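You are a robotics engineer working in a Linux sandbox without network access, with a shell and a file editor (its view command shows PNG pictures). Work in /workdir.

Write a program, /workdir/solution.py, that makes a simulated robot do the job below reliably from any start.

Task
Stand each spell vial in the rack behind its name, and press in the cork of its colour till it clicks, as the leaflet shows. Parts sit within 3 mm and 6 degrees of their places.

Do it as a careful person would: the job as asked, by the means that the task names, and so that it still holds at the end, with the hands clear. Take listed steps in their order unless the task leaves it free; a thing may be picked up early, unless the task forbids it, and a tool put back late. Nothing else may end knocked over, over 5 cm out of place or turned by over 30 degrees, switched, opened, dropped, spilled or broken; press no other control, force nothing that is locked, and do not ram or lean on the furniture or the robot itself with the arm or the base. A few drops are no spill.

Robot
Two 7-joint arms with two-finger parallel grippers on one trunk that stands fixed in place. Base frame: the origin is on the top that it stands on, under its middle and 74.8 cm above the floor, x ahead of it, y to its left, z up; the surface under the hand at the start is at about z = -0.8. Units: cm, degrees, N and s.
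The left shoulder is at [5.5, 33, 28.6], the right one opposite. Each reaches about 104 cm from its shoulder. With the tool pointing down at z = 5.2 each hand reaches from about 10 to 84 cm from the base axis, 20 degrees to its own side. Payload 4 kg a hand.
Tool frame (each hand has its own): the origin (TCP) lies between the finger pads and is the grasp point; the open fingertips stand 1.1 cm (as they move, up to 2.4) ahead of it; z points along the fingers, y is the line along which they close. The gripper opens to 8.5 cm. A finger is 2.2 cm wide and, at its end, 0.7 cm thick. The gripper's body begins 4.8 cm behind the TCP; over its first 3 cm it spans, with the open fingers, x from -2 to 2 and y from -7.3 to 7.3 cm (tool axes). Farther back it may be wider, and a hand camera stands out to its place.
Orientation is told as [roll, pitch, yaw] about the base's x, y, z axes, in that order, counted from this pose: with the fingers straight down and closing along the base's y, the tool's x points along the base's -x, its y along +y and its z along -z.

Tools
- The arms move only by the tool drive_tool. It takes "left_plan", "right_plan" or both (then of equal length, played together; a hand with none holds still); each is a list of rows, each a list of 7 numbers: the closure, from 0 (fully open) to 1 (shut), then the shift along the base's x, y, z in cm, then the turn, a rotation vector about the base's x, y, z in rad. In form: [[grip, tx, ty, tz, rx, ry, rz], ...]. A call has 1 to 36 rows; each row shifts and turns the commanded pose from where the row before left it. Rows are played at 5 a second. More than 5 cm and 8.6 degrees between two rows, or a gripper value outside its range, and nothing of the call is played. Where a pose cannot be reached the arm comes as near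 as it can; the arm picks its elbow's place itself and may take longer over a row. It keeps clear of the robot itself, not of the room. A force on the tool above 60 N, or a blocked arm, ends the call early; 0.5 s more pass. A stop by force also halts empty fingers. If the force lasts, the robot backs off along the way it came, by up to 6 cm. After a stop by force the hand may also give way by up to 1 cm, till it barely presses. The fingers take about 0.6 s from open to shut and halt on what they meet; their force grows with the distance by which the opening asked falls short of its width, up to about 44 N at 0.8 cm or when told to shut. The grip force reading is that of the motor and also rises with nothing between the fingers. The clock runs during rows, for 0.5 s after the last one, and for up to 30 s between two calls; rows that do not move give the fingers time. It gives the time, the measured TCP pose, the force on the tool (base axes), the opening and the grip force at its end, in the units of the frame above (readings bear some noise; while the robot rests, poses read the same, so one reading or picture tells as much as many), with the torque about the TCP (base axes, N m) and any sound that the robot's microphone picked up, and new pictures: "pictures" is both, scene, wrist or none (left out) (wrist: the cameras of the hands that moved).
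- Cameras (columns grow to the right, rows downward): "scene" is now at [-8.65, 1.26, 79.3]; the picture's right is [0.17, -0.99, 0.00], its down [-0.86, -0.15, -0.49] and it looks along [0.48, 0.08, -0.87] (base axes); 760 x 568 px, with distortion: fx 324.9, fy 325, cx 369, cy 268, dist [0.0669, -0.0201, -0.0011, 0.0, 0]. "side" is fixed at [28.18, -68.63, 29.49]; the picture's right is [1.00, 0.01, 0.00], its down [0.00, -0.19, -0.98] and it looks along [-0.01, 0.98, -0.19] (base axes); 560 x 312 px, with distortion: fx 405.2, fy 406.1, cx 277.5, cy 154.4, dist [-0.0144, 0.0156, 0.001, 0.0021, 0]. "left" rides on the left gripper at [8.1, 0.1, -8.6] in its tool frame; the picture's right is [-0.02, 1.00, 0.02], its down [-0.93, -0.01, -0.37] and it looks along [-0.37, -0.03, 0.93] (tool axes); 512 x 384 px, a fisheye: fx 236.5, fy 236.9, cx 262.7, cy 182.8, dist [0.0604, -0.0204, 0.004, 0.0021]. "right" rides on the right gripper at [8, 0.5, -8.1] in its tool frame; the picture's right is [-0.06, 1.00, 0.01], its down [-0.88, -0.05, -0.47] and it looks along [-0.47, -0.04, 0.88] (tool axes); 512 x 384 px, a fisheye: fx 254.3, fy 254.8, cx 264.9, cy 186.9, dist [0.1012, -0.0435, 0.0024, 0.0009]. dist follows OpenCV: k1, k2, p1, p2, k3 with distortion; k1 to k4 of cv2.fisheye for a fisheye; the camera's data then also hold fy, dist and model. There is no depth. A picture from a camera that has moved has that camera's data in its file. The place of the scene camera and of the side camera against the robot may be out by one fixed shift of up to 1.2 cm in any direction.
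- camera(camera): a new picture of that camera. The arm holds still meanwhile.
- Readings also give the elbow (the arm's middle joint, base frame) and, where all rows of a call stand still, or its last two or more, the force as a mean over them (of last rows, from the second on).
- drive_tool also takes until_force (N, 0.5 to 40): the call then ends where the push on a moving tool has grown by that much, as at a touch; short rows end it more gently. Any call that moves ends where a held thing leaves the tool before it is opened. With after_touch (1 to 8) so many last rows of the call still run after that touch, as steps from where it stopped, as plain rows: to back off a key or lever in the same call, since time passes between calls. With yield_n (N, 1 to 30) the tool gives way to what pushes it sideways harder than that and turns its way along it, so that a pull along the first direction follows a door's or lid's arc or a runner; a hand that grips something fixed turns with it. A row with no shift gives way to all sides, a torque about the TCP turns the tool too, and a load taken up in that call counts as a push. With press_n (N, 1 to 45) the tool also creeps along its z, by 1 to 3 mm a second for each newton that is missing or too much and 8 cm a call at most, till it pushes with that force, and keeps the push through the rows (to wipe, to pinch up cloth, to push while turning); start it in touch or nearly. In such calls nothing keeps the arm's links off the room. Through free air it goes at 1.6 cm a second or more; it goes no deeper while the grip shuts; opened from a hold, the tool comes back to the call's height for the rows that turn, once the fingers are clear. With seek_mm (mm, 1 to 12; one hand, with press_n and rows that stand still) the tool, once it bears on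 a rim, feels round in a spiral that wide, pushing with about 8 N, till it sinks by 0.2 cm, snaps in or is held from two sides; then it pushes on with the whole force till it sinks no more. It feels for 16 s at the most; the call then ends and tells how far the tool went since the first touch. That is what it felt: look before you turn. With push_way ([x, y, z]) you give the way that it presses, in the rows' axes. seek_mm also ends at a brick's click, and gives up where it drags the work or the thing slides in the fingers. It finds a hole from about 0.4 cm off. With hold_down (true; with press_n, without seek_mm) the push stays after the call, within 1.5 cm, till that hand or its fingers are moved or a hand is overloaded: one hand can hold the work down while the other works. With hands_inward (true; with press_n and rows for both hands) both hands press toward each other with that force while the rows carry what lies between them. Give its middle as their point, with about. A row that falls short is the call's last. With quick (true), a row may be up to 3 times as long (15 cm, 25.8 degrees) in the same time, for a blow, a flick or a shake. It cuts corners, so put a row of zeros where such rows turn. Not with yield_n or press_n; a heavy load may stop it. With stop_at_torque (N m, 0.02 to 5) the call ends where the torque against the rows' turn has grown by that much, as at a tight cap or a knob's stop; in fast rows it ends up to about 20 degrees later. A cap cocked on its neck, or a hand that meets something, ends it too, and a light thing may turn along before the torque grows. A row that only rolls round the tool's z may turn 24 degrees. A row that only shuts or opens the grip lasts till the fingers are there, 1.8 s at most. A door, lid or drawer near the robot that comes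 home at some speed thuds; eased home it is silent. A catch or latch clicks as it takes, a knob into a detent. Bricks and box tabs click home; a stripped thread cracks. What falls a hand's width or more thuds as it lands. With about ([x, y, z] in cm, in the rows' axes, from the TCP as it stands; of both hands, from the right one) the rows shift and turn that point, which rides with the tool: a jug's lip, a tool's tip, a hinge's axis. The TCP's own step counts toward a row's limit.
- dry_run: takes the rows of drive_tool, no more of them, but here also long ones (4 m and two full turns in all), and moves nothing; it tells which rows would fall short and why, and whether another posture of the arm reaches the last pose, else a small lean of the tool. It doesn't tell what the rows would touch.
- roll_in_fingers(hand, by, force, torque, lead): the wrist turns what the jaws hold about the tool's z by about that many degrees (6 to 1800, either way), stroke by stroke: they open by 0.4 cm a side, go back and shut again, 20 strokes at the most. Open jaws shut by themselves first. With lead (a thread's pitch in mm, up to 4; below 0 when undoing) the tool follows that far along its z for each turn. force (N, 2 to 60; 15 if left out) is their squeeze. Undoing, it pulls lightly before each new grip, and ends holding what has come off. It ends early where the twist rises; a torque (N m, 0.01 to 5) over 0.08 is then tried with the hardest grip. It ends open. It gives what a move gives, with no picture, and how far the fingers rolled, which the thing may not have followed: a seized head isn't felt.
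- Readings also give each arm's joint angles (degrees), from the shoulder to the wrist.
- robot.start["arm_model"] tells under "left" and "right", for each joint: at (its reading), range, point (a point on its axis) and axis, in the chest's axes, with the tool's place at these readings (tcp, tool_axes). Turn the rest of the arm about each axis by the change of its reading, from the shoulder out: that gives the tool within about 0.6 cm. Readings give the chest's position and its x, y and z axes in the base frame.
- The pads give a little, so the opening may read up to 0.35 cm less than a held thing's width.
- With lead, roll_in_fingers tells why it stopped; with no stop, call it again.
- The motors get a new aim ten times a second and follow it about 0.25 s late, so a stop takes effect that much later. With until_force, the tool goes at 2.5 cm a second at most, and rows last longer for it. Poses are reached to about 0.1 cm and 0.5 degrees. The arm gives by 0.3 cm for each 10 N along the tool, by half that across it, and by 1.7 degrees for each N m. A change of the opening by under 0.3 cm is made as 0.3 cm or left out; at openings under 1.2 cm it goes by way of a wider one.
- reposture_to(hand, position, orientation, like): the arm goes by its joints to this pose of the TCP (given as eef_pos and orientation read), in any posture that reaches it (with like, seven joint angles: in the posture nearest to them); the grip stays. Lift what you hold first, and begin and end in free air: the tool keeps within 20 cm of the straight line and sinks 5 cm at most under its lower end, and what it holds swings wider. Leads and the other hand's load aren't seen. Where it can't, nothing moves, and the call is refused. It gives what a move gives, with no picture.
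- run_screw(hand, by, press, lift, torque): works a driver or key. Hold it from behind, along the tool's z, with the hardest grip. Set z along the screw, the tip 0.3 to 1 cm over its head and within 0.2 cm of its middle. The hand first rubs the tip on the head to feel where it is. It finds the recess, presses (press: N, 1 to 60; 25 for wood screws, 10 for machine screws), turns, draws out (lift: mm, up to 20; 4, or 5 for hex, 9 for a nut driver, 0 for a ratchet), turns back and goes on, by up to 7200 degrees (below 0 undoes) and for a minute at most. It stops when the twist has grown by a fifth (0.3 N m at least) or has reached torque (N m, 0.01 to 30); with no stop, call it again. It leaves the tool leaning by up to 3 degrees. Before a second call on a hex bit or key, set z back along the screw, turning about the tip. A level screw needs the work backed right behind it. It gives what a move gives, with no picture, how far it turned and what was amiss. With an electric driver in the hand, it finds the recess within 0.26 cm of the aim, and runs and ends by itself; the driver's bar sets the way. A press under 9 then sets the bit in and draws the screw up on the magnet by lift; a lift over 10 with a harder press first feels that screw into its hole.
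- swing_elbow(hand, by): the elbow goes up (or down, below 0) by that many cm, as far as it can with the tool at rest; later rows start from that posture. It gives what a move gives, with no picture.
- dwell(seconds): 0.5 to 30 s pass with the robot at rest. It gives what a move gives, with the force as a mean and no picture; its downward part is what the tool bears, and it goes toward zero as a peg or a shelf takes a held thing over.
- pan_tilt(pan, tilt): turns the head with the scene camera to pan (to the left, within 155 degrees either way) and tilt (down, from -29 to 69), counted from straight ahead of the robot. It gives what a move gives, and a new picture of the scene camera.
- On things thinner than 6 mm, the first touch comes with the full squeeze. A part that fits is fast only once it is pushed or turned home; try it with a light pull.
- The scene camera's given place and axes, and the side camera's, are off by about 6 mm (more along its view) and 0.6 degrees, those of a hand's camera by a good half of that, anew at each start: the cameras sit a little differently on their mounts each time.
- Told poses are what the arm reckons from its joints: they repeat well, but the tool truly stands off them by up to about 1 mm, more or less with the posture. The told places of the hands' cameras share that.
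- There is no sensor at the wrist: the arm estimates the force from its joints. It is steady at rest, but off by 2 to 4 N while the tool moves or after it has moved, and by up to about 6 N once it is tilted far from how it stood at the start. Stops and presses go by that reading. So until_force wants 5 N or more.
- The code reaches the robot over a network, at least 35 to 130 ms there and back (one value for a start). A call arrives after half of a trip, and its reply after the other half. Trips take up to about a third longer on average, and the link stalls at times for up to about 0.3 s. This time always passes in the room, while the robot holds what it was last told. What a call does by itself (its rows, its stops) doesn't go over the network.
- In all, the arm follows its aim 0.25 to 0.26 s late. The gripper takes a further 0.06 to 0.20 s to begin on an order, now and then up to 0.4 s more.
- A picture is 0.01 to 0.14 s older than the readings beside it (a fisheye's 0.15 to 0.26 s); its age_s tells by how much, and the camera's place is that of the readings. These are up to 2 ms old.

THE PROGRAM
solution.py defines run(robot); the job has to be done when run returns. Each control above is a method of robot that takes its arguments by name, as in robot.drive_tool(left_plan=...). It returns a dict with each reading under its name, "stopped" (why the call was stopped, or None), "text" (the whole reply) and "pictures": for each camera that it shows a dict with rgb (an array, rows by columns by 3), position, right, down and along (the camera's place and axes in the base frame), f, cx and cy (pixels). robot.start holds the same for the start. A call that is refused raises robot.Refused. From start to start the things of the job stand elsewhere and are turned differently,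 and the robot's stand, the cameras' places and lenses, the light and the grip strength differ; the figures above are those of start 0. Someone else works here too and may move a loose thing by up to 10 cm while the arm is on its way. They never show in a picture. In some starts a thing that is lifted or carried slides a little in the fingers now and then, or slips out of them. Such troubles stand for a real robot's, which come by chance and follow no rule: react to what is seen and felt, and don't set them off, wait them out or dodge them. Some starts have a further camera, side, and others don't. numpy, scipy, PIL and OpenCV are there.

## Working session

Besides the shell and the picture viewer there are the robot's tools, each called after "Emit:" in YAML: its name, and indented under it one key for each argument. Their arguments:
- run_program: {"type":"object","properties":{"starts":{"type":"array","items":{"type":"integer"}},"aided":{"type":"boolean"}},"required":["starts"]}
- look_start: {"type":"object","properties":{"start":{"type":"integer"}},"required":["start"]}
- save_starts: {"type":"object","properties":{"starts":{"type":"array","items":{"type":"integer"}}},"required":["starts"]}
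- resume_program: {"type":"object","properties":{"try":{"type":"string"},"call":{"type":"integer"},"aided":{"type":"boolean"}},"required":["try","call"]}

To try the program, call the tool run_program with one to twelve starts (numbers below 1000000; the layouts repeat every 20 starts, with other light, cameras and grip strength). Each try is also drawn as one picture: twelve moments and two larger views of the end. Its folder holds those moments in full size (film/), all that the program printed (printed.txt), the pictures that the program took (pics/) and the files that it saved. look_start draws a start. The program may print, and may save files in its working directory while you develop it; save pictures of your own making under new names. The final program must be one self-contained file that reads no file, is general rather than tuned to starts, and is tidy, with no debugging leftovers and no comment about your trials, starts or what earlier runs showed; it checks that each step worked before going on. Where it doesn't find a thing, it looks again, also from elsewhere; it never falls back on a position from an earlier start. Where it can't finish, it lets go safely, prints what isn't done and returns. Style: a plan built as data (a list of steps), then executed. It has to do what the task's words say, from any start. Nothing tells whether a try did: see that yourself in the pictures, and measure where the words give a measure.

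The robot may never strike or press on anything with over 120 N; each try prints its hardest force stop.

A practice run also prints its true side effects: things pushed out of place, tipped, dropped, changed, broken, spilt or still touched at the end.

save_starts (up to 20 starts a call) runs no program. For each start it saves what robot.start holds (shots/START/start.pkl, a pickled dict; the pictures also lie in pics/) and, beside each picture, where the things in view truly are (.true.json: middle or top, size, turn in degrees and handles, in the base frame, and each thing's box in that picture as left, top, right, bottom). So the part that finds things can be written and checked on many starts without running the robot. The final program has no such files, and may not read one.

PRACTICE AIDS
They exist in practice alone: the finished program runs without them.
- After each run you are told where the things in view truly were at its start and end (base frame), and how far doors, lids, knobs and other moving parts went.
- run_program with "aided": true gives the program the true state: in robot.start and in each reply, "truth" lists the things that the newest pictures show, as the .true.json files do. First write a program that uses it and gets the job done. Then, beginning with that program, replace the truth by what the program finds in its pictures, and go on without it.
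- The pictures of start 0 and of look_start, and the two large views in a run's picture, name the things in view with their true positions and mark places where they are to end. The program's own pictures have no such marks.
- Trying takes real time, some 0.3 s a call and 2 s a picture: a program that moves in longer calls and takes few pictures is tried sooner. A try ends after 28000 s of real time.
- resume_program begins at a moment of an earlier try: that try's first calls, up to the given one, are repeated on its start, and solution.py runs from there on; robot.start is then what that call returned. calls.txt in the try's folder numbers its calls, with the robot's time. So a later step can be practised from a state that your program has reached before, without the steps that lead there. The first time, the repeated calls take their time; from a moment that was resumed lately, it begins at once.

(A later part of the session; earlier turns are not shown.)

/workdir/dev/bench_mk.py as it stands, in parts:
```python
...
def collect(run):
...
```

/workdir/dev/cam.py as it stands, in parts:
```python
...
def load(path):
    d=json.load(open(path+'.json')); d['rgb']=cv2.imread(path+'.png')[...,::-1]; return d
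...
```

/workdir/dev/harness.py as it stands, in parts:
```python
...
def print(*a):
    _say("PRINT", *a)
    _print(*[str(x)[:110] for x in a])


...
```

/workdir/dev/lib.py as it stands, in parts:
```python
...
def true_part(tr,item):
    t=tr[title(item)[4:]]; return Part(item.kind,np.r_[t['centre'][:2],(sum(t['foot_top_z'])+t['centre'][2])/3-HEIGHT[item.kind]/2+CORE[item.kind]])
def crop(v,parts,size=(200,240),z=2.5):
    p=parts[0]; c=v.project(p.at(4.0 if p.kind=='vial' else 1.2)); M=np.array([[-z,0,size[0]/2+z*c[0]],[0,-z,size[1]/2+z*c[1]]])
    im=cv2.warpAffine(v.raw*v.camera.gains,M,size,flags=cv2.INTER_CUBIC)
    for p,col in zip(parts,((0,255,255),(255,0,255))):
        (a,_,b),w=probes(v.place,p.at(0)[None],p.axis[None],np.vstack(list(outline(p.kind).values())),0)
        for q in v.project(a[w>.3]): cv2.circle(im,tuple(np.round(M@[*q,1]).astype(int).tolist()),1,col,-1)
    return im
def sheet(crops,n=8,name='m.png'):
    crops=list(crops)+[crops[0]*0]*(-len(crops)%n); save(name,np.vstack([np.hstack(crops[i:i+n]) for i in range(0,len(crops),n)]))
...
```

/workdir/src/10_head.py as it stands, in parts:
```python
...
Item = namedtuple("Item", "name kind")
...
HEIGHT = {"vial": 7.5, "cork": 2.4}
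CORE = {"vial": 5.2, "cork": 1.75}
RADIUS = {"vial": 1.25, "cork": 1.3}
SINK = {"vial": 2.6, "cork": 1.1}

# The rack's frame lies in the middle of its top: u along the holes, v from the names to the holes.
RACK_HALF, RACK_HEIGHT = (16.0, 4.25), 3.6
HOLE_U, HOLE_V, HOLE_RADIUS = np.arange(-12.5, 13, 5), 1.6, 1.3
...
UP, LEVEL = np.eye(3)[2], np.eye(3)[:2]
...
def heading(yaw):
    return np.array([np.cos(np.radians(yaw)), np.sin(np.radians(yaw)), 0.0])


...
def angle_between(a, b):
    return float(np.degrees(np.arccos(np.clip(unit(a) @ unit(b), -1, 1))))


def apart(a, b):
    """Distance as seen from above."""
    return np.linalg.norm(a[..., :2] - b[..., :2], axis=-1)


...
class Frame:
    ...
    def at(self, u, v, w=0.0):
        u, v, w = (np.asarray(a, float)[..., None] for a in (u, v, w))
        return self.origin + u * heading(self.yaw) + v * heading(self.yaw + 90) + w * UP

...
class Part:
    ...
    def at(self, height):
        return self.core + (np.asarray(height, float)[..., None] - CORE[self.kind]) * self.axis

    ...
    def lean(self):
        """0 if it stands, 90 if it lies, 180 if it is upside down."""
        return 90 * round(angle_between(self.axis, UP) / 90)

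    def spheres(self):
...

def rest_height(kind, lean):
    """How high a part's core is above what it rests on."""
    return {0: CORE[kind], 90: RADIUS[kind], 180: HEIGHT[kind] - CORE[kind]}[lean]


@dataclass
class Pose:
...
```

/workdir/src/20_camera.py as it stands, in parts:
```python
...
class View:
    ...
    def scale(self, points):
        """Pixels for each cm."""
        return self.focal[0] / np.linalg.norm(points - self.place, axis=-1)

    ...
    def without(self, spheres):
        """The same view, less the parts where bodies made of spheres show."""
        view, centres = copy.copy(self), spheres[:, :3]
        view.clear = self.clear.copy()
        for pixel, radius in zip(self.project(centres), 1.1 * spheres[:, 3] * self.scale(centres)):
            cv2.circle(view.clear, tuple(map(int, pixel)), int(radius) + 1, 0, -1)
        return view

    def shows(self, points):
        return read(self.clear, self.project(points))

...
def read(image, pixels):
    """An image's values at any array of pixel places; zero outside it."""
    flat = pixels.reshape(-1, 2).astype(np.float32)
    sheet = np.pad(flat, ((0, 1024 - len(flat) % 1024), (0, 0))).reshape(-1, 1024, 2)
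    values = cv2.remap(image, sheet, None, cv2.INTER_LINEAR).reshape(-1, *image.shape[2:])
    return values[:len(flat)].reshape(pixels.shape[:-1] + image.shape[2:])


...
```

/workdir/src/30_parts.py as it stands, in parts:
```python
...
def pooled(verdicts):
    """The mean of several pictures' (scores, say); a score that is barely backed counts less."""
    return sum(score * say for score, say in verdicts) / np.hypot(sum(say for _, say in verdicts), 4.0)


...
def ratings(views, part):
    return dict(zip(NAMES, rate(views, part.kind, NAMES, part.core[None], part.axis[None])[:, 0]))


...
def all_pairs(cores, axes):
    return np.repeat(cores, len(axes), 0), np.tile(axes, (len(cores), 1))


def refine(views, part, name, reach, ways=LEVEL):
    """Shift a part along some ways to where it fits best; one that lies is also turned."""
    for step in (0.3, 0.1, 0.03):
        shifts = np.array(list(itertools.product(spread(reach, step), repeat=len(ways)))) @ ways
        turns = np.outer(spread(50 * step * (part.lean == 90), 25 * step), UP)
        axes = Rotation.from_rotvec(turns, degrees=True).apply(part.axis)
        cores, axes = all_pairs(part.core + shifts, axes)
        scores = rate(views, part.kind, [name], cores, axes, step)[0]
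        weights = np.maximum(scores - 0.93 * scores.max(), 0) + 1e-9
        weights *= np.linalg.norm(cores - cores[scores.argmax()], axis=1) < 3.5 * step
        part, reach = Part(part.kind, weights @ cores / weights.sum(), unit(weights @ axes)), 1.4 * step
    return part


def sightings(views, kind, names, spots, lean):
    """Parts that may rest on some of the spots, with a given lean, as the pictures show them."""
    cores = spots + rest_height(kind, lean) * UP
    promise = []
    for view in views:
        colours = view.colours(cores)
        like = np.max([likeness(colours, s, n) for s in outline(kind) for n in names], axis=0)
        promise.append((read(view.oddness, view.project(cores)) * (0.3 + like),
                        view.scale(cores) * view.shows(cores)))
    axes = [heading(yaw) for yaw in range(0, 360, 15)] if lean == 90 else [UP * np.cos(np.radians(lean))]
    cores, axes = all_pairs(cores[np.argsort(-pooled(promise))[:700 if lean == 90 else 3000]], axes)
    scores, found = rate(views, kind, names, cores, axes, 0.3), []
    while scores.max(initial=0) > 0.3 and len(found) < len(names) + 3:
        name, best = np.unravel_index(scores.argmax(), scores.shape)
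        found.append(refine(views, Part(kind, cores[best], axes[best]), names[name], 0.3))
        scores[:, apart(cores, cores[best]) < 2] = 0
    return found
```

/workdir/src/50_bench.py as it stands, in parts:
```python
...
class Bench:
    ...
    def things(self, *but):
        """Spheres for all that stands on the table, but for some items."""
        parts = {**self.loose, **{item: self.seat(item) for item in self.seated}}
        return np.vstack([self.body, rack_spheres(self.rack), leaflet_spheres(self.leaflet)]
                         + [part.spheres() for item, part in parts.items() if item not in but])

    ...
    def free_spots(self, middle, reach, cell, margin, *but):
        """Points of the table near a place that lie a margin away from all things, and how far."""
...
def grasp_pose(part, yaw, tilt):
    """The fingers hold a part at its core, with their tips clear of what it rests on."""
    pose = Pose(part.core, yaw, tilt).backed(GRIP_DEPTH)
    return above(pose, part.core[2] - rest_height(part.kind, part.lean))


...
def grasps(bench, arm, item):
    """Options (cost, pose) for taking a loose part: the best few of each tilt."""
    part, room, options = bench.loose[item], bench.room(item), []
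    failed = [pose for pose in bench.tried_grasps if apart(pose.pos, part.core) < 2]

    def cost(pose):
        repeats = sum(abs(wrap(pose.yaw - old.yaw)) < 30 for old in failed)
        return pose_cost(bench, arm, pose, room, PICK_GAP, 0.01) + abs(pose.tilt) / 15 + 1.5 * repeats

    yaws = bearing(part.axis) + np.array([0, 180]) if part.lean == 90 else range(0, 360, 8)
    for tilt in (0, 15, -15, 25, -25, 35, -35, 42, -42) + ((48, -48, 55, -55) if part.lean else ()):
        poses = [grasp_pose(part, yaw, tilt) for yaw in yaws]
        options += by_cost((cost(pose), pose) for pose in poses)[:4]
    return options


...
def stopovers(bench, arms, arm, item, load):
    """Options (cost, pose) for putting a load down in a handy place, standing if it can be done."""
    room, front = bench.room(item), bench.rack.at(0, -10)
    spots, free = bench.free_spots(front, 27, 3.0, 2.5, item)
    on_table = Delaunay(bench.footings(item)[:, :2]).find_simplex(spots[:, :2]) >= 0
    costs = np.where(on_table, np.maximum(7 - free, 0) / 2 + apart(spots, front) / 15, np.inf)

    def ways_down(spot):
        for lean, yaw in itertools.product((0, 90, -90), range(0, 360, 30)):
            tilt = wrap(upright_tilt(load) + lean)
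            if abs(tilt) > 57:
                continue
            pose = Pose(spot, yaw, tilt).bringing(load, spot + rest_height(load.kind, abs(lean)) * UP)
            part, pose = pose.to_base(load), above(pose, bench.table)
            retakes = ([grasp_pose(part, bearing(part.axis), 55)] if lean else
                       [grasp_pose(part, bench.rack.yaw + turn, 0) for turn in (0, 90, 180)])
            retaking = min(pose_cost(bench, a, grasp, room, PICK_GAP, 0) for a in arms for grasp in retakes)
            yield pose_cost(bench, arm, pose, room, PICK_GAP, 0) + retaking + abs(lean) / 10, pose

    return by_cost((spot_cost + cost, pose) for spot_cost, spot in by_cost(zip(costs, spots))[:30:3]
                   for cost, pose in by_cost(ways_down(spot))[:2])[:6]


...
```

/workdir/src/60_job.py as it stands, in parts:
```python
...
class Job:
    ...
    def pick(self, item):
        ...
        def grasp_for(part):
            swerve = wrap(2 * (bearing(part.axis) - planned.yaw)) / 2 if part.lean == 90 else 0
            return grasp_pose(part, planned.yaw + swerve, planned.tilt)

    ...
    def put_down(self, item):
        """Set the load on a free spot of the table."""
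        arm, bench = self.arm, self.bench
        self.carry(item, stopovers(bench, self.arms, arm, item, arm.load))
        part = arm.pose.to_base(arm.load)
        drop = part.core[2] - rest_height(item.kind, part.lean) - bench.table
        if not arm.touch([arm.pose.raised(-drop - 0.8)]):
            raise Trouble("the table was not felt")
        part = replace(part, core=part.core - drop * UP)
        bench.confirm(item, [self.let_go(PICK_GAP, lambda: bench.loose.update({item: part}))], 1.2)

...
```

```bash
cd /workdir && cat dev/harness.py dev/lib.py dev/tr.sh dev/b1.py dev/bench_mk.py dev/d4.py; ls runs; nproc; free -g
```

```text
# ================= practice harness (not part of the final program)
import pickle as _pk, sys as _sys, time as _time
_LOG, _TR, _OUT, _J = [], {}, [], []
_FAULTS = dict(globals().get("_FAULTS", {}))


def _say(*a):
    t = _J[0].link.readings.get("time") if _J else 0
    _OUT.append(f"{t:6.1f} " + " ".join(map(str, a)))


def _stack():
    f, out, item = _sys._getframe(2), [], None
    while f:
        if isinstance(f.f_locals.get("self"), Job):
            out.append(f.f_code.co_name)
            item = item or f.f_locals.get("item") or f.f_locals.get("cork")
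        f = f.f_back
    return ".".join(out[::-1]), (tuple(item) if item else None)


def _true(item):
    t = _TR.get(title(item)[4:])
    return t and (np.array(t["centre"], float), t["tilt"], t["yaw"])


def _err(item, part):
    t = _true(item)
    return "" if not t else f"err {(part.at(HEIGHT[item.kind] / 2) - t[0]).round(2)} tilt {t[1]}"


_call = Link.call


def _logged(self, control, **a):
    try:
        r = _call(self, control, **a)
    except Trouble as e:
        _say("REFUSED", e)
        raise
    tag = _stack()
    ex = [l for l in r["text"].split("\n") if not l.startswith(("left_", "right_", "chest", "head", "time", "left joints", "right joints"))]
    ex = [e for e in ex if e != "every row is in reach" and "changed by as much as was asked" not in e]
    if ex:
        _say("   ", control, tag[0], [e[:260] for e in ex])
    if r["pictures"]:
        for t in r.get("truth") or []:
            o = _TR.get(t["name"])
            held = _J[0].arm.load is not None or tag[0].endswith("let_go")
            if o and np.linalg.norm(np.subtract(o["centre"], t["centre"])) > .35 and not (held and tag[1] and title(Item(*tag[1]))[4:] == t["name"]):
                _say("MOVED", t["name"], o["centre"], "->", t["centre"], "tilt", t["tilt"], "yaw", t["yaw"], tag[0])
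            _TR[t["name"]] = t
        _LOG.append(dict(r, pictures={c: {k: v for k, v in p.items() if k != "rgb"} for c, p in r["pictures"].items()}, tag=tag,
                         readings={k: v for k, v in self.readings.items() if k.startswith(("left", "right"))},
                         cameras={a.hand: (a.camera.mount, a.camera.gains) for a in _J[0].arms}))
    return r


Link.call = _logged


def _wrap(cls, name, after):
    inner = getattr(cls, name)

    def f(self, *a, **k):
        t0 = _time.process_time()
        r = inner(self, *a, **k)
        after(self, r, _time.process_time() - t0, *a, **k)
        return r
    setattr(cls, name, f)


def _after_learn(b, r, dt, views):
    t = _TR.get("vial rack")
    _say("learn", b.rack, "true", t and (t["centre"], t["yaw"], t["foot_top_z"]), "sides", b.sides.round(), len(views), "views", "%.1fs" % dt)
    _say("   ", *[(f"{100 * ratings(views, b.loose[i])[i.name]:.0f}" + (f"/{apart(_true(i)[0], b.loose[i].core):.1f}" if _true(i) else "")) if i in b.loose else "MISS" for i in VIALS + CORKS])


def _after_search(b, r, dt, items, views, middle, reach, least):
    if reach in (22, 45):
        for i in items:
            p = b.loose.get(i)
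            _say("search", i.name, i.kind, "%.1fs" % dt, p and (p.core.round(1), p.lean, round(bearing(p.axis)), round(ratings(views, p)[i.name], 2), _err(i, p)))


def _after_pick(j, r, dt, item):
    a = j.arm
    _say("picked", item.name, item.kind, a.hand, a.pose.pos.round(1), round(a.pose.yaw), round(a.pose.tilt), "gap", a.reading("finger_gap"), "q", np.round(a.reading("joint angles")))
    fault = _FAULTS.pop(tuple(item), None)
    if fault:
        fault(j, item)


_wrap(Bench, "learn", _after_learn)
_wrap(Bench, "search", _after_search)
_wrap(Bench, "confirm", lambda b, p, dt, i, views, *a, **k: _say("   confirm", len(_LOG), i.name, i.kind, "%.2f" % belief(views[-1:], p, i.name), _err(i, p)))
_wrap(Job, "pick", _after_pick)
_wrap(Job, "check_load", lambda j, s, dt, i, v: _say("   load", len(_LOG), "slide %.2f" % s, _err(i, j.arm.pose.to_base(j.arm.load)), "gap", j.arm.reading("finger_gap")))
_wrap(Job, "check_seated", lambda j, s, dt, i, v: _say("   seated", len(_LOG), "%.2f" % belief([v], refine([v], j.bench.seat(i), i.name, .3), i.name), _err(i, j.bench.seat(i))))
_wrap(Arm, "touch", lambda a, r, dt, path: _say("   touch", r, "above end %.2f" % (a.pose.pos[2] - path[-1].pos[2]), a.reading("contact_force")))
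_wrap(Arm, "fold", lambda a, r, dt, az, bends: _say("   fold", a.hand, bends, np.round(a.reading("joint angles"))))
_wrap(Job, "__init__", lambda j, *a: _J.append(j))
_run, _print = run, print


def print(*a):
    _say("PRINT", *a)
    _print(*[str(x)[:110] for x in a])


def run(robot):
    for t in robot.start.get("truth") or []:
        _TR[t["name"]] = t
    try:
        _run(robot)
    finally:
        _pk.dump(_LOG, open("log.pkl", "wb"))
        open("trace.txt", "w").write("\n".join(_OUT) + "\n")


def belief(views, part, name):
    return beliefs(views, part)[name]
import glob,re,sys,time
for f in sorted(glob.glob('/workdir/src/[1-6]*.py')): exec(compile(open(f).read(),f,'exec'))
from data import *
def save(p,im): cv2.imwrite('/workdir/pics/'+p,np.clip(im,0,255).astype(np.uint8)[...,::-1])
def pose_of(e):
    r=e['readings'];h=e['cam']; roll,tilt,yaw=r[h+'_orientation']; return Pose(np.array(r[h+'_eef_pos'],float),yaw,tilt,roll)
CORN=np.array(list(itertools.product((-1,1),repeat=3)))
def view_of(e,camera=None):
    v=View(picture(e),camera or Camera())
    if e['cam'] in('left','right'):
        p=pose_of(e); m,h,_=hand_boxes(e['readings'][e['cam']+'_finger_gap'])
        for a,b in zip(m,h):
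            if a[2]>-5: v.hide(p.pos+(a+CORN*b)@p.axes.T)
    return v
def true_rack(tr):
    t=tr['vial rack']; return Frame(np.r_[t['centre'][:2],t['foot_top_z'][1]],t['yaw'])
def true_leaflet(tr):
    t=tr['leaflet']; return Frame(np.r_[t['centre'][:2],t['foot_top_z'][0]]-9.5*heading(t['yaw']+90),t['yaw'])
def true_part(tr,item):
    t=tr[title(item)[4:]]; return Part(item.kind,np.r_[t['centre'][:2],(sum(t['foot_top_z'])+t['centre'][2])/3-HEIGHT[item.kind]/2+CORE[item.kind]])
def crop(v,parts,size=(200,240),z=2.5):
    p=parts[0]; c=v.project(p.at(4.0 if p.kind=='vial' else 1.2)); M=np.array([[-z,0,size[0]/2+z*c[0]],[0,-z,size[1]/2+z*c[1]]])
    im=cv2.warpAffine(v.raw*v.camera.gains,M,size,flags=cv2.INTER_CUBIC)
    for p,col in zip(parts,((0,255,255),(255,0,255))):
        (a,_,b),w=probes(v.place,p.at(0)[None],p.axis[None],np.vstack(list(outline(p.kind).values())),0)
        for q in v.project(a[w>.3]): cv2.circle(im,tuple(np.round(M@[*q,1]).astype(int).tolist()),1,col,-1)
    return im
def sheet(crops,n=8,name='m.png'):
    crops=list(crops)+[crops[0]*0]*(-len(crops)%n); save(name,np.vstack([np.hstack(crops[i:i+n]) for i in range(0,len(crops),n)]))
class FakeRobot:
    def __init__(s,i): s.start=pickle.load(open(f'/workdir/shots/{i}/start.pkl','rb'))

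def load_run(run):
    E=entries(run)
    if E[-1]['cameras']: cams={h:Camera(*c) for h,c in E[-1]['cameras'].items()}
    else: cams={h:Camera(*c) for h,c in pickle.load(open('/workdir/dev/cal2.pkl','rb'))[run][0].items()}
    cams['scene']=Camera()
    return E,cams
def breakdown(v,p,name,step=.25):
    o=[]
    for surface,edges in outline(p.kind).items():
        (inner,_,outer),w=probes(v.place,p.at(0)[None],p.axis[None],edges,max(step,1.3/v.scale(p.core)))
        ins=v.colours(inner); out=v.colours(outer); sh=w*v.shows(inner)+1e-9
        c=contrast(ins,out); l=likeness(ins,surface,name); m=lambda x:np.round((sh[...,None]*x).sum((0,1))/sh.sum()).astype(int)
        if sh.sum()>.5: o.append('%s w%.0f c%.2f l%.2f %s/%s'%(surface,sh.sum(),(sh*c).sum()/sh.sum(),(sh*l).sum()/sh.sum(),m(ins),m(out)))
    return ' | '.join(o)


def belief(views, part, name):
    return beliefs(views, part)[name]
#!/bin/bash
# usage: tr.sh run [from to]
sed 's/np.float64//g;s/np.str_//g;s/array//g;s/  */ /g' /workdir/runs/$1/trace.txt | awk -v a=${2:-0} -v b=${3:-99999} '$1>=a && $1<=b' | cut -c1-${W:-200}
import bench_mk,lib
from bench_mk import *
from collections import defaultdict
if os.environ.get('PATCH'): exec(os.environ['PATCH'],lib.__dict__)
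R=defaultdict(list); S=defaultdict(list); ER=defaultdict(list)
for run in sum((sorted(glob.glob('../runs/'+a)) for a in sys.argv[1:]),[]):
    b,tr,V,H=collect(run); items=VIALS+CORKS
    spots,_=b.free_spots(b.rack.at(0,-10),42,.45,.8); W=[v.without(b.things()) for v in V]
    for kind in('vial','cork'):
        parts=sightings(W,kind,NAMES,spots,0); rs=[ratings(W,p) for p in parts]
        T={n:true_part(tr,Item(n,kind)) for n in NAMES if title(Item(n,kind))[4:] in tr}
        for n,t in T.items():
            own=[r[n] for p,r in zip(parts,rs) if apart(p.core,t.core)<.8]
            false=[r[n] for p,r in zip(parts,rs) if all(apart(p.core,x.core)>.8 for x in T.values())]
            S[kind,n].append((max(own+[0]),max(false+[0])))
            if max(own+[0])<max(false+[.45])*1.25: print('  weak',run[-8:],n,kind,np.round(S[kind,n][-1],2))
    for t,it,T,e,c in H:
        v=view_of(e,c); p=refine([v],replace(T,core=T.core+([.4,-.3,0] if t=='hover' else 0)),it.name,1.2 if t=='hover' else .3); s=belief([v],p,it.name); P=pose_of(e)
        f=0
        if t!='done':
            for d in (5*heading(P.yaw+180),5*heading(P.yaw+130),5*heading(P.yaw+230)):
                if all(apart(np.array(x['centre']),T.core+d)>5 for x in e['truth'].values() if x['name']!=title(it)[4:]): f=max(f,belief([v],refine([v],replace(T,core=T.core+d),it.name,1.2 if t=='hover' else .3),it.name))
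        R[it.kind,t,it.name].append((s,f)); ER[it.kind,t].append(apart(p.core,T.core))
        if s<.55 or ER[it.kind,t][-1]>.3 or f>.45: print('  odd',run[-8:],e['n'],t,*it,'%.2f f%.2f err %.2f'%(s,f,ER[it.kind,t][-1]))
for kind in('vial','cork'):
    print(kind,'survey      ',*['%s %d-%d f%d|'%(n[:3],100*min(a[a[:,0]>0,0]),100*np.median(a[:,0]),100*max(a[:,1])) for n in NAMES for a in [np.array(S[kind,n])]])
    for t in('hover','around','done'): print(kind,'%-7s'%t,'%.2f'%np.percentile(ER[kind,t],90),*['%s %d-%d f%d|'%(n[:3],100*min(a[:,0]),100*np.median(a[:,0]),100*max(a[:,1])) for n in NAMES for a in [np.array(R[kind,t,n])]])
# collects views + truth per run for the rating benchmark
from lib import *
def collect(run):
    E,cams=load_run(run); tr={}; [tr.update(e['truth']) for e in E[:11]]
    issurvey=lambda e:e['tag']=='survey' or 'look_at_rack' in e['tag'][0]
    V=[view_of(e,cams[e['cam']]) for e in E if issurvey(e)]
    rack,_=fit_rack(V,true_rack(tr),(.3,.15)); b=Bench(rack,true_leaflet(tr),BODY); b.hole_u=dict(zip(NAMES,HOLE_U)); H=[]
    for e in E:
        if e['cam']=='scene' or issurvey(e) or not e['tag'][1]: continue
        t,k=e['tag']; it=Item(*k) if k[0] in NAMES else Item(k[1],k[0])
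        t={'fit.f.pick.approach':'hover','fit.f.pick':'around','fit.insert.let_go':'done','press.approach':'done'}.get(t,t)
        x=e['truth'].get(title(it)[4:])
        if t in('hover','around','done') and x and x['tilt']<10:
            T=true_part(e['truth'],it)
            if apart(T.core,pose_of(e).backed({'hover':-8.4,'around':-1.4,'done':-7}[t]).pos)<2: H.append((t,it,T,e,cams[e['cam']]))
    return b,tr,V,H
BODY=body_spheres(Job(FakeRobot(0)).arms)
from lib import *
run,name,kind=sys.argv[1:4]; ns=eval(sys.argv[4])
E,cams=load_run('../runs/'+run); it=Item(name,kind); crops=[]
for e in E:
    if e['n'] not in ns or title(it)[4:] not in e['truth']: continue
    v=view_of(e,cams[e['cam']]); T=true_part(e['truth'],it)
    if v.shows(T.core)<1: continue
    p=refine([v],T,it.name,.3); r=ratings([v],p); print(e['n'],e['cam'][0],'%.2f'%r.pop(it.name),max(r,key=r.get),'%.2f'%max(r.values()),breakdown(v,p,it.name), v.colours(T.at(2.4)).round()); crops.append(crop(v,[T]))
sheet(crops[:32])
002_start0
003_start0
004_start0
006_start0
006_start5
007_start0
008_start1
008_start11
008_start12
008_start2
008_start3
008_start4
008_start5
008_start6
008_start7
008_start9
009_start0
009_start4
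011_start23
011_start25
011_start26
011_start28
011_start35
011_start56
2
               total        used        free      shared  buff/cache   available
Mem:               3           0           3           0           0           3
Swap:              0           0           0
```

```bash
cd /workdir && dev/tr.sh 011_start28 | grep -v "touch\|   load\|seated\|fold" | cut -c1-220 | head -150
```

```text
 83.8 learn Frame(origin=([32.86137275, 4.17163483, 3.45551283]), yaw=(-86.02038992470231)) true ([32.8, 4.1, 1.6], -86.0, [-0.2, 3.4]) sides [-47. 36.] 10 views 9.1s
 83.8 87/0.2 95/0.1 84/0.1 77/0.1 88/0.1 88/0.1 104/0.1 112/0.1 101/0.0 92/0.1 99/0.1 68/25.0
 116.8 confirm 12 salt vial 1.07 err [-0.02 0.09 0.11] tilt 0
 122.0 confirm 13 salt vial 1.33 err [-0.02 0.18 0.11] tilt 0
 124.7 picked salt vial right [14.2 25.2 9.4] 112 -25 gap 2.48 q [ 94. 43. 32. 99. -65. 40. -91.]
 134.3 load 14 slide 1.93 err [0.15 0.06 2.03] tilt 1 gap 2.48
 136.2 load 15 slide 1.92 err [ 0.13 -0.02 2.05] tilt 0 gap 2.48
 160.9 confirm 17 ash vial 1.29 err [ 0.07 -0.02 0.11] tilt 0
 166.6 confirm 18 ash vial 1.18 err [ 0.06 -0.01 0.11] tilt 0
 169.2 picked ash vial left [ 23.2 -24.4 9.7] 0 0 gap 2.48 q [ 71. 50. -4. 68. 3. 62. 105.]
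 173.4 load 19 slide 0.00 err [-0.01 0.05 0.08] tilt 0 gap 2.48
 176.0 load 20 slide 0.00 err [-0.01 0.06 0.04] tilt 0 gap 2.48
 201.5 confirm 22 sage vial 0.74 err [0.11 0.07 0.11] tilt 0
 207.1 confirm 23 sage vial 0.86 err [0.07 0.08 0.11] tilt 0
 209.8 picked sage vial right [24.2 29. 9.7] 16 0 gap 2.39 q [ 73. 57. -2. 54. 2. 69. 122.]
 210.8 drive_tool fit.insert.carry.approach ['stopped in row 1 (right hand): the held thing left the tool; the commanded pose is now the measured one']
 210.8 PRINT fit: the right arm was stopped in row 1 (right hand): the held thing left the tool; the commanded pose is now the measured one
 233.4 search sage vial 1.0s None
 236.4 search sage vial 1.5s None
 240.8 search sage vial 2.0s None
 246.8 search sage vial 2.3s None
 252.1 search sage vial 3.0s None
 258.1 search sage vial 3.3s None
 278.5 search sage vial 4.1s None
 285.6 search sage vial 4.3s None
 292.7 search sage vial 4.7s None
 307.5 search sage vial 5.8s None
 307.5 search sage vial 6.0s (([24. , 29.2, 5.1]), 0, 0, (0.82), 'err [0.03 0.09 0.11] tilt 0')
 354.1 confirm 36 sage vial 0.67 err [ 0.07 -0.09 0.11] tilt 0
 359.6 confirm 37 sage vial 0.93 err [ 0.1 -0.05 0.11] tilt 0
 362.3 picked sage vial right [24. 29.1 9.6] -40 0 gap 2.48 q [76. 57. 6. 54. -6. 70. 69.]
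 366.3 load 38 slide 0.00 err [-0.01 -0.06 0.14] tilt 0 gap 2.48
 368.9 load 39 slide 0.00 err [ 0.02 -0.04 0.16] tilt 0 gap 2.48
 386.2 REFUSED reposture_to was refused: it found no way there; nothing moved
 386.2 PRINT fit: reposture_to was refused: it found no way there; nothing moved
 386.2 REFUSED reposture_to was refused: it found no way there; nothing moved
 386.2 PRINT fit: reposture_to was refused: it found no way there; nothing moved
 396.4 confirm 41 rose vial 0.85 err [ 0.06 -0.01 0.11] tilt 0
 401.0 confirm 42 rose vial 1.02 err [ 0.03 -0.05 0.11] tilt 0
 403.9 picked rose vial left [16.7 -8.1 9.6] 0 0 gap 2.48 q [ 70. 32. -7. 108. 6. 41. 99.]
 407.5 load 43 slide 0.00 err [-0.04 0.1 0.11] tilt 1 gap 2.48
 410.1 load 44 slide 0.00 err [0.03 0.08 0.1 ] tilt 0 gap 2.48
 427.6 confirm 46 lavender vial 0.90 err [ 0.07 -0.05 0.11] tilt 0
 432.2 confirm 47 lavender vial 0.95 err [ 0.08 -0.03 0.11] tilt 0
 434.9 picked lavender vial left [43.7 29.6 9.6] -40 0 gap 2.48 q [ 51. 46. 72. 119. -53. 58. -91.]
 445.0 load 48 slide 0.00 err [0.03 0.08 0.08] tilt 1 gap 2.48
 447.6 load 49 slide 0.00 err [0.02 0.04 0.1 ] tilt 0 gap 2.48
 458.5 confirm 51 marigold vial 0.97 err [0.12 0.07 0.11] tilt 0
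 463.9 confirm 52 marigold vial 1.02 err [0.08 0.05 0.11] tilt 0
 466.6 picked marigold vial left [ 38. -25.4 9.6] 0 0 gap 2.48 q [ 60. 60. -3. 46. 3. 74. 117.]
 470.0 load 53 slide 0.00 err [0.08 0.08 0.14] tilt 1 gap 2.48
 472.5 load 54 slide 0.00 err [0.04 0.1 0.07] tilt 1 gap 2.48
 486.8 confirm 56 salt cork 1.05 err [ 0.17 -0. 0.06] tilt 0
 491.3 confirm 57 salt cork 0.99 err [ 0.14 -0.01 0.06] tilt 0
 493.9 picked salt cork left [19.3 1.4 6.3] -24 0 gap 2.57 q [ 59. 30. -11. 124. 11. 27. 126.]
 498.1 load 58 slide 0.00 err [0.02 0.05 0.06] tilt 0 gap 2.57
 500.6 load 59 slide 0.00 err [0.02 0.11 0.05] tilt 0 gap 2.57
 518.3 drive_tool press ['heard: snap']
 537.0 confirm 62 ash cork 1.00 err [0.09 0.05 0.06] tilt 0
 541.5 confirm 63 ash cork 0.89 err [0.1 0.06 0.06] tilt 0
 544.3 picked ash cork right [20.6 15.2 6.3] 8 0 gap 2.6 q [ 72. 43. -2. 93. 1. 45. 114.]
 548.1 load 64 slide 0.00 err [ 0.12 -0.1 0.13] tilt 1 gap 2.6
 550.7 load 65 slide 0.00 err [ 0.05 -0.04 0.12] tilt 0 gap 2.6
 569.9 drive_tool press ['heard: snap']
 576.3 confirm 68 sage cork 0.98 err [0.14 0.04 0.06] tilt 0
 581.4 confirm 69 sage cork 0.81 err [0.12 0.04 0.06] tilt 0
 584.1 picked sage cork right [12.7 -2.4 6.2] 0 15 gap 2.57 q [ 56. 31. -11. 126. -15. 31. 127.]
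 586.2 drive_tool fit.insert.carry.approach ['heard: thud', 'stopped in row 7 (right hand): the held thing left the tool; the commanded pose is now the measured one']
 586.2 PRINT fit: the right arm was stopped in row 7 (right hand): the held thing left the tool; the commanded pose is now the measured one
 594.7 search sage cork 1.5s (([17.7, -2.2, 1.2]), 90, -68, (0.88), 'err [-0.04 0.27 0.16] tilt 65')
 629.8 confirm 73 sage cork 0.99 err [-0.32 0.41 0.16] tilt 65
 634.3 confirm 74 sage cork 0.55 err [0.08 0.41 0.16] tilt 65
 637.1 picked sage cork right [17.5 -2. 5.8] -48 0 gap 2.79 q [ 67. 29. -3. 127. 4. 24. 59.]
 642.7 load 75 slide 0.00 err [0.19 0.2 0.18] tilt 65 gap 2.79
 649.7 confirm 76 sage cork 0.74 err [ 0.31 -0.24 0.16] tilt 65
 664.5 confirm 77 sage cork 0.89 err [-0.47 0.1 0.06] tilt 65
 664.5 PRINT fit: the green cork does not lie as it did
 692.5 confirm 78 sage cork 0.97 err [-0.18 0.07 0.06] tilt 65
 696.8 confirm 79 sage cork 0.87 err [-0.3 0.14 0.06] tilt 65
 699.5 picked sage cork right [17.4 18.4 6.2] 0 15 gap 2.85 q [ 36. 79. -85. 81. 65. 80. 65.]
 703.1 load 80 slide 0.00 err [-0.19 0.39 0.09] tilt 65 gap 2.85
 705.7 load 81 slide 0.00 err [-0.19 0.34 0.07] tilt 65 gap 2.85
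 728.6 load 82 slide 0.00 err [-0.18 0.44 -0.21] tilt 85 gap 2.76
 751.5 load 83 slide 0.00 err [-0.22 0.4 -0.15] tilt 85 gap 2.76
 772.4 PRINT fit: the green cork does not go into its place
 777.9 load 84 slide 0.00 err [-0.37 0.08 -0.19] tilt 86 gap 2.76
 785.1 confirm 85 sage cork 0.51 err [ 0.25 -0. -0.04] tilt 90
 789.5 confirm 86 sage cork 0.96 err [0.06 0.05 0.06] tilt 90
 789.5 PRINT fit: the green cork does not lie as it did
 796.4 confirm 87 sage cork 0.97 err [0.06 0.02 0.06] tilt 90
 800.9 confirm 88 sage cork 0.93 err [0.08 0.02 0.06] tilt 90
 803.6 picked sage cork right [19.7 -2.8 5.8] -11 0 gap 2.57 q [ 19. 59. -76. 126. 70. 62. 33.]
 806.8 load 89 slide 0.00 err [0.08 0.04 0.28] tilt 90 gap 2.51
 814.0 confirm 90 sage cork 0.99 err [ 0.02 -0.03 0.16] tilt 90
 824.8 confirm 91 sage cork 0.94 err [-0.07 -0.05 0.16] tilt 90
 829.1 confirm 92 sage cork 0.56 err [-0.02 -0.06 0.16] tilt 90
 831.7 picked sage cork right [13. 15.5 6. ] -6 -35 gap 2.6 q [ 73. 64. -54. 91. 75. 89. 23.]
 839.8 load 93 slide 0.00 err [ 0.1 -0.02 -0.07] tilt 3 gap 2.6
 847.0 confirm 94 sage cork 0.93 err [ 0.11 -0. 0.06] tilt 0
 851.1 confirm 95 sage cork 1.00 err [0.16 0.01 0.06] tilt 0
 856.3 confirm 96 sage cork 1.02 err [0.16 0.04 0.06] tilt 0
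 859.0 picked sage cork right [10.9 15.4 6.2] 8 0 gap 2.6 q [ 48. 66. -73. 95. 66. 72. 53.]
 862.8 load 97 slide 0.00 err [ 0.07 -0.07 0.06] tilt 0 gap 2.6
 865.5 load 98 slide 0.00 err [ 0.13 -0.09 0.06] tilt 0 gap 2.6
 883.2 drive_tool press ['heard: snap']
 888.7 confirm 101 rose cork 0.92 err [0.09 0.07 0.06] tilt 0
 893.3 confirm 102 rose cork 1.01 err [0.1 0.06 0.06] tilt 0
 896.0 picked rose cork right [21.3 7.6 6.3] 0 0 gap 2.6 q [ 29. 63. -74. 106. 67. 68. 53.]
 899.6 load 103 slide 0.00 err [ 0.05 -0.11 0.05] tilt 0 gap 2.6
 902.2 load 104 slide 0.00 err [ 0.11 -0.04 0.08] tilt 1 gap 2.6
 921.0 drive_tool press ['heard: snap']
 927.1 confirm 107 lavender cork 1.01 err [0.08 0.03 0.06] tilt 0
 931.6 confirm 108 lavender cork 0.98 err [0.1 0.04 0.06] tilt 0
 934.4 picked lavender cork right [40.8 18.7 6.3] -24 0 gap 2.57 q [ 33. 72. -67. 61. 63. 80. 68.]
 938.0 load 109 slide 0.00 err [ 0.07 -0.06 0.08] tilt 0 gap 2.57
 940.5 load 110 slide 0.00 err [ 0.04 -0.11 0.03] tilt 0 gap 2.57
 957.4 drive_tool press ['heard: snap']
 963.9 PRINT fit: the yellow cork is not where it was
 988.9 search marigold cork 1.6s None
1003.1 search marigold cork 2.5s None
1035.0 search marigold cork 3.2s None
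1041.2 search marigold cork 4.0s None
1048.8 search marigold cork 4.9s None
1070.1 search marigold cork 5.5s None
1079.1 search marigold cork 6.2s None
1088.5 search marigold cork 7.0s None
1111.6 search marigold cork 7.9s None
1122.8 search marigold cork 8.1s None
1122.8 search marigold cork 9.0s (([ 29.5, -41.5, 1.6]), 0, 0, (0.76), 'err [-12.84 -37.78 0.06] tilt 0')
1165.6 MOVED grooved post [42.5, -58.4, 6.2] -> [37.7, -59.9, 6.2] tilt 0 yaw -39.0 fit.f.pick.approach
1165.6 MOVED grooved post [37.7, -59.9, 6.2] -> [32.9, -61.4, 6.2] tilt 0 yaw -73.0 fit.f.pick.approach
1165.6 confirm 125 marigold cork 0.66 err [-13.62 -37.95 0.06] tilt 0
1170.3 MOVED grooved post [32.9, -61.4, 6.2] -> [37.7, -59.9, 6.2] tilt 0 yaw -39.0 fit.f.pick
1170.3 confirm 126 marigold cork 0.51 err [-14.07 -38.56 0.06] tilt 0
1172.2 PRINT fit: the fingers missed the yellow cork
1179.4 MOVED drip dish [28.7, -43.2, 0.6] -> [28.8, -44.6, 0.6] tilt 0 yaw -109.0 fit.find.look_at.approach
1181.5 MOVED grooved post [37.7, -59.9, 6.2] -> [32.9, -61.4, 6.2] tilt 0 yaw -73.0 fit.find.look_at.approach
1181.5 MOVED grooved post [32.9, -61.4, 6.2] -> [37.7, -59.9, 6.2] tilt 0 yaw -39.0 fit.find.look_at.approach
1181.5 search marigold cork 1.6s None
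1194.0 search marigold cork 2.4s None
1200.0 search marigold cork 3.2s None
1206.0 search marigold cork 4.5s None
1214.3 search marigold cork 4.6s None
1222.5 search marigold cork 5.7s None
1231.2 search marigold cork 6.4s None
1254.4 search marigold cork 7.3s None
1265.2 search marigold cork 8.4s None
1276.4 search marigold cork 9.0s None
1276.4 search marigold cork 9.2s (([42.4, -3.6, 1.6]), 0, 0, (0.51), 'err [0.15 0.1 0.06] tilt 0')
1300.0 confirm 138 marigold cork 0.95 err [ 0.1 -0. 0.06] tilt 0
```

```bash
cd /workdir/dev && cat > d6.py <<'E'
import bench_mk,lib
from bench_mk import *
crops=[]
for run in sys.argv[1:]:
    b,tr,V,H=collect('../runs/'+run); it=Item('marigold','cork')
    spots,_=b.free_spots(b.rack.at(0,-10),42,.45,.8); W=[v.without(b.things()) for v in V]
    T=true_part(tr,it); parts=[T]+sorted(sightings(W,'cork',['marigold'],spots,0),key=lambda p:-ratings(W,p)['marigold'])[:2]
    for p in parts:
        print(run,p.core.round(1),'%.2f'%ratings(W,p)['marigold'],[ '%.2f'%ratings([v],p)['marigold'] for v in W])
        if p is T or apart(p.core,T.core)>1:
            vs=sorted([v for v in W if v.shows(p.core)>.5],key=lambda v:-v.scale(p.core))[:6]
            crops+=[crop(v,[p],(200,160),3) for v in vs]+[np.zeros((160,200,3))]*(6-len(vs))
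sheet(crops,6)
E
python3 d6.py 011_start28 009_start0 011_start56
```

```text
011_start28 [42.3 -3.7  1.6] 0.59 ['0.46', '0.48', '0.54', '0.61', '0.64', '0.47', '0.41', '0.51', '0.00', '0.57']
011_start28 [ 39.9 -28.6   1.6] 0.67 ['0.69', '0.00', '0.00', '0.27', '0.58', '0.16', '0.76', '0.00', '0.00', '0.00']
011_start28 [42.3 -3.6  1.5] 0.60 ['0.49', '0.51', '0.57', '0.60', '0.63', '0.47', '0.41', '0.52', '0.00', '0.58']
009_start0 [44.5  4.4  1. ] 0.67 ['0.44', '0.42', '0.57', '0.48', '0.64', '0.58', '0.61', '0.61', '0.78', '0.69']
009_start0 [44.6  4.4  0.9] 0.67 ['0.45', '0.39', '0.55', '0.60', '0.62', '0.55', '0.57', '0.64', '0.80', '0.64']
009_start0 [ 40.1 -19.4   0.9] 0.57 ['0.75', '0.00', '0.00', '0.29', '0.19', '0.39', '0.83', '0.00', '0.00', '0.38']
011_start56 [ 43.5 -10.    1.4] 0.89 ['0.73', '0.00', '0.22', '0.78', '0.00', '0.53', '0.00', '0.78', '0.00', '0.00']
011_start56 [ 43.5 -10.    1.4] 0.89 ['0.74', '0.00', '0.22', '0.80', '0.00', '0.54', '0.00', '0.78', '0.00', '0.00']
011_start56 [ 41.2 -18.4   1.4] 0.52 ['0.28', '0.00', '0.63', '0.52', '0.01', '0.47', '0.00', '0.29', '0.00', '0.30']
```

View /workdir/pics/m.png

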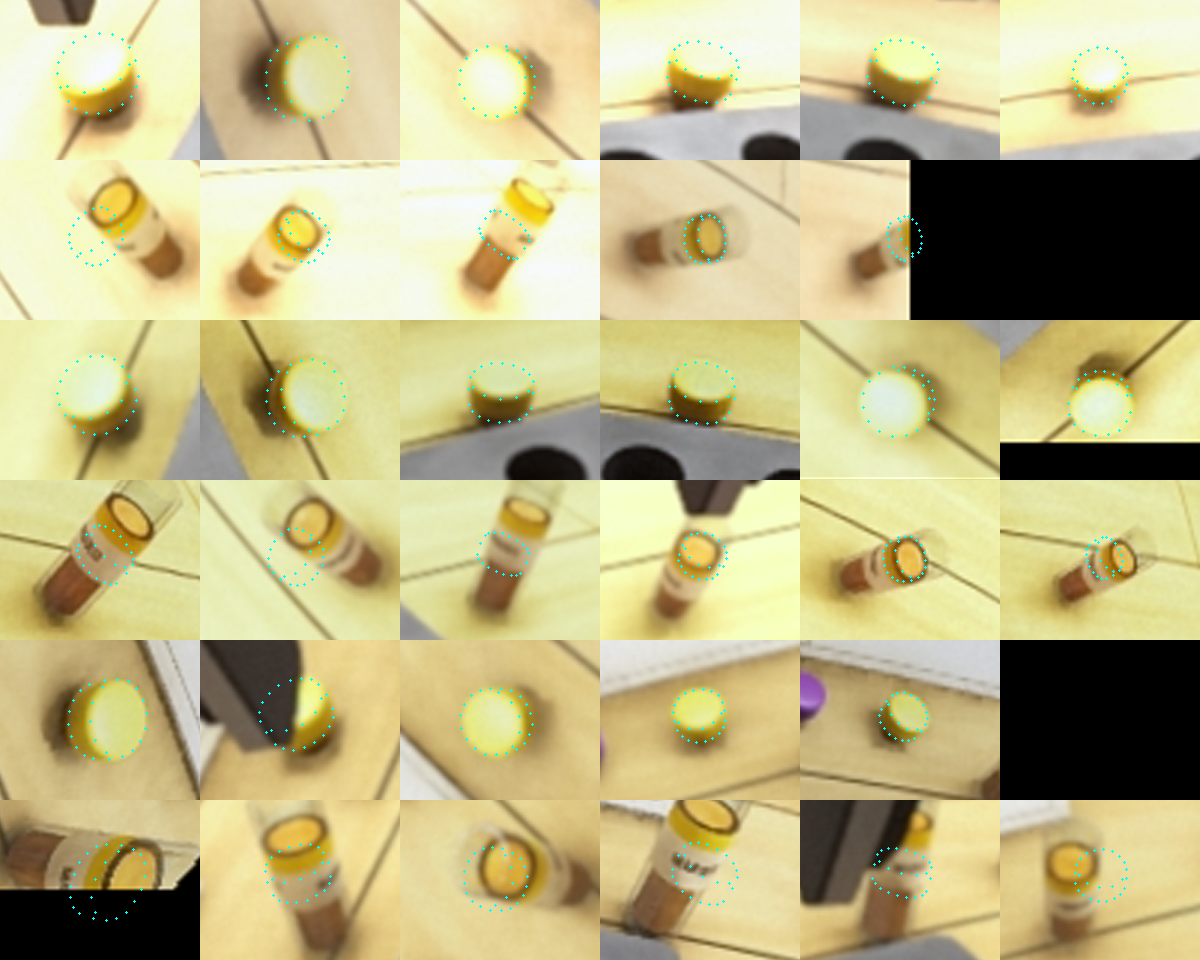

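```bash
cd /workdir && cp -r src old/src3 && python3 - <<'E'
import re
def sub(f,a,b):
    s=open(f).read(); assert s.count(a)==1,(f,a,s.count(a)); open(f,'w').write(s.replace(a,b))
H,C,P,M,B,J=['src/'+x for x in('10_head.py','20_camera.py','30_parts.py','40_motion.py','50_bench.py','60_job.py')]
sub(H,'''SINK = {"vial": 2.6, "cork": 1.1}
''','''SINK = {"vial": 2.6, "cork": 1.1}
# The leans from upright at which a part can rest, each with the height of its core.
RESTS = {"vial": {0: 5.2, 90: 1.25}, "cork": {0: 1.75, 65: 1.45, 90: 1.3, 180: 0.65}}
''')
sub(H,'''        """0 if it stands, 90 if it lies, 180 if it is upside down."""
        return 90 * round(angle_between(self.axis, UP) / 90)
''','''        """The nearest of the leans at which it can rest."""
        return min(RESTS[self.kind], key=lambda lean: abs(lean - angle_between(self.axis, UP)))

    @property
    def lies(self):
        return 0 < self.lean < 180

    @property
    def ground(self):
        """The height of what it would rest on."""
        return self.core[2] - RESTS[self.kind][self.lean]
''')
sub(H,'''def rest_height(kind, lean):
    """How high a part's core is above what it rests on."""
    return {0: CORE[kind], 90: RADIUS[kind], 180: HEIGHT[kind] - CORE[kind]}[lean]


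''','')
sub(P,'(part.lean == 90)','part.lies')
sub(P,'''    cores = spots + rest_height(kind, lean) * UP
''','''    cores = spots + RESTS[kind][lean] * UP
''')
sub(P,'''    axes = [heading(yaw) for yaw in range(0, 360, 15)] if lean == 90 else [UP * np.cos(np.radians(lean))]
    cores, axes = all_pairs(cores[np.argsort(-pooled(promise))[:700 if lean == 90 else 3000]], axes)
''','''    (cos, sin, _), (yaws, most) = heading(lean), (range(0, 360, 15), 700) if 0 < lean < 180 else ([0], 3000)
    cores, axes = all_pairs(cores[np.argsort(-pooled(promise))[:most]],
                            [cos * UP + sin * heading(yaw) for yaw in yaws])
''')
sub(B,'part.core[2] - rest_height(part.kind, part.lean))','part.ground)')
sub(B,'if part.lean == 90 else range(0, 360, 8)','if part.lies else range(0, 360, 8)')
sub(B,'''        for lean, yaw in itertools.product((0, 90, -90), range(0, 360, 30)):
''','''        for lean, yaw in itertools.product(leans, range(0, 360, 30)):
''')
sub(B,'''    def ways_down(spot):
''','''    leans = {side * lean for lean in RESTS[load.kind] for side in (1, -1) if lean < 180}

    def ways_down(spot):
''')
sub(B,''' + apart(spots, front) / 15, np.inf)

    leans''',''' + apart(spots, front) / 15, np.inf)
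    leans''')
sub(B,'rest_height(load.kind, abs(lean))','RESTS[load.kind][abs(lean)]')
sub(J,'if part.lean == 90 else 0','if part.lies else 0')
sub(J,'part.core[2] - rest_height(item.kind, part.lean) - bench.table','part.ground - bench.table')
E
grep -n "rest_height\|lean" src/*.py | cut -c1-150
python3 - <<'E'
import json,glob,numpy as np
for i in range(20):
    tr={}
    for k in (i,i+20,i+40):
        if tr: break
        for f in glob.glob(f'/workdir/shots/{k}/pics/*.true.json'):
            d=json.load(open(f))
            for t in (d if isinstance(d,list) else d.get('things',d.get('truth'))): tr[t['name']]=t
    r=tr['vial rack']; c=np.array(r['centre'][:2]); y=np.radians(r['yaw']); U=np.array([[np.cos(y),np.sin(y)],[-np.sin(y),np.cos(y)]])
    ours=np.array([U@(np.array(t['centre'][:2])-c) for n,t in tr.items() if n.endswith(('vial','cork'))])
    oth={n:(U@(np.array(t['centre'][:2])-c)).round().tolist() for n,t in tr.items() if not n.endswith(('vial','cork','rack','leaflet')) and 'centre' in t}
    print(i,len(ours),'u',ours[:,0].min().round(),ours[:,0].max().round(),'v',ours[:,1].min().round(),ours[:,1].max().round(),dict(sorted(oth.items(),key=lambda x:np.hypot(*x[1]))[:3]))
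E
```

```text
src/10_head.py:29:# The leans from upright at which a part can rest, each with the height of its core.
src/10_head.py:119:    def lean(self):
src/10_head.py:120:        """The nearest of the leans at which it can rest."""
src/10_head.py:121:        return min(RESTS[self.kind], key=lambda lean: abs(lean - angle_between(self.axis, UP)))
src/10_head.py:125:        return 0 < self.lean < 180
src/10_head.py:130:        return self.core[2] - RESTS[self.kind][self.lean]
src/20_camera.py:200:    lean = np.radians(LEAFLET_LEAN)
src/20_camera.py:201:    return leaflet.at(across, along * np.sin(lean), along * np.cos(lean))
src/30_parts.py:147:def sightings(views, kind, names, spots, lean):
src/30_parts.py:148:    """Parts that may rest on some of the spots, with a given lean, as the pictures show them."""
src/30_parts.py:149:    cores = spots + RESTS[kind][lean] * UP
src/30_parts.py:156:    (cos, sin, _), (yaws, most) = heading(lean), (range(0, 360, 15), 700) if 0 < lean < 180 else ([0], 3000)
src/50_bench.py:101:        for kind, leans in (("vial", (0, 90)), ("cork", (0, 90, 180))):
src/50_bench.py:102:            for lean in leans:
src/50_bench.py:103:                sought = [i for i in items if i.kind == kind and (lean == 0 or i in self.last_seen)]
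src/50_bench.py:104:                for part in sightings(views, kind, [i.name for i in sought], spots, lean) if sought else []:
src/50_bench.py:118:        lean = self.loose[item].lean if item in self.loose else 0
src/50_bench.py:120:        return 0.9 ** ((part.lean != lean) + letdowns)
src/50_bench.py:206:    for tilt in (0, 15, -15, 25, -25, 35, -35, 42, -42) + ((48, -48, 55, -55) if part.lean else ()):
src/50_bench.py:226:    leans = {side * lean for lean in RESTS[load.kind] for side in (1, -1) if lean < 180}
src/50_bench.py:229:        for lean, yaw in itertools.product(leans, range(0, 360, 30)):
src/50_bench.py:230:            tilt = wrap(upright_tilt(load) + lean)
src/50_bench.py:233:            pose = Pose(spot, yaw, tilt).bringing(load, spot + RESTS[load.kind][abs(lean)] * UP)
src/50_bench.py:235:            retakes = ([grasp_pose(part, bearing(part.axis), 55)] if lean else
src/50_bench.py:238:            yield pose_cost(bench, arm, pose, room, PICK_GAP, 0) + retaking + abs(lean) / 10, pose
0 12 u -27.0 26.0 v -19.0 12.0 {}
1 12 u -27.0 30.0 v -17.0 16.0 {}
2 12 u -29.0 28.0 v -21.0 12.0 {'votive candle': [53.0, 14.0]}
3 12 u -24.0 24.0 v -23.0 13.0 {}
4 12 u -25.0 29.0 v -21.0 12.0 {}
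5 12 u -28.0 24.0 v -18.0 8.0 {}
6 12 u -29.0 26.0 v -17.0 12.0 {}
7 12 u -33.0 31.0 v -21.0 13.0 {}
8 12 u -25.0 30.0 v -21.0 13.0 {}
9 12 u -28.0 26.0 v -19.0 14.0 {}
10 12 u -21.0 29.0 v -18.0 9.0 {}
11 12 u -26.0 19.0 v -18.0 15.0 {}
12 12 u -32.0 27.0 v -20.0 13.0 {'votive candle': [51.0, 10.0]}
13 12 u -32.0 29.0 v -17.0 11.0 {}
14 12 u -24.0 24.0 v -17.0 13.0 {}
15 12 u -26.0 30.0 v -19.0 10.0 {}
16 12 u -25.0 29.0 v -15.0 12.0 {'votive candle': [50.0, 10.0]}
17 12 u -22.0 30.0 v -19.0 11.0 {}
18 12 u -31.0 30.0 v -22.0 15.0 {}
19 12 u -29.0 27.0 v -25.0 12.0 {'candle cup': [49.0, 0.0], 'votive candle': [49.0, 11.0]}
```

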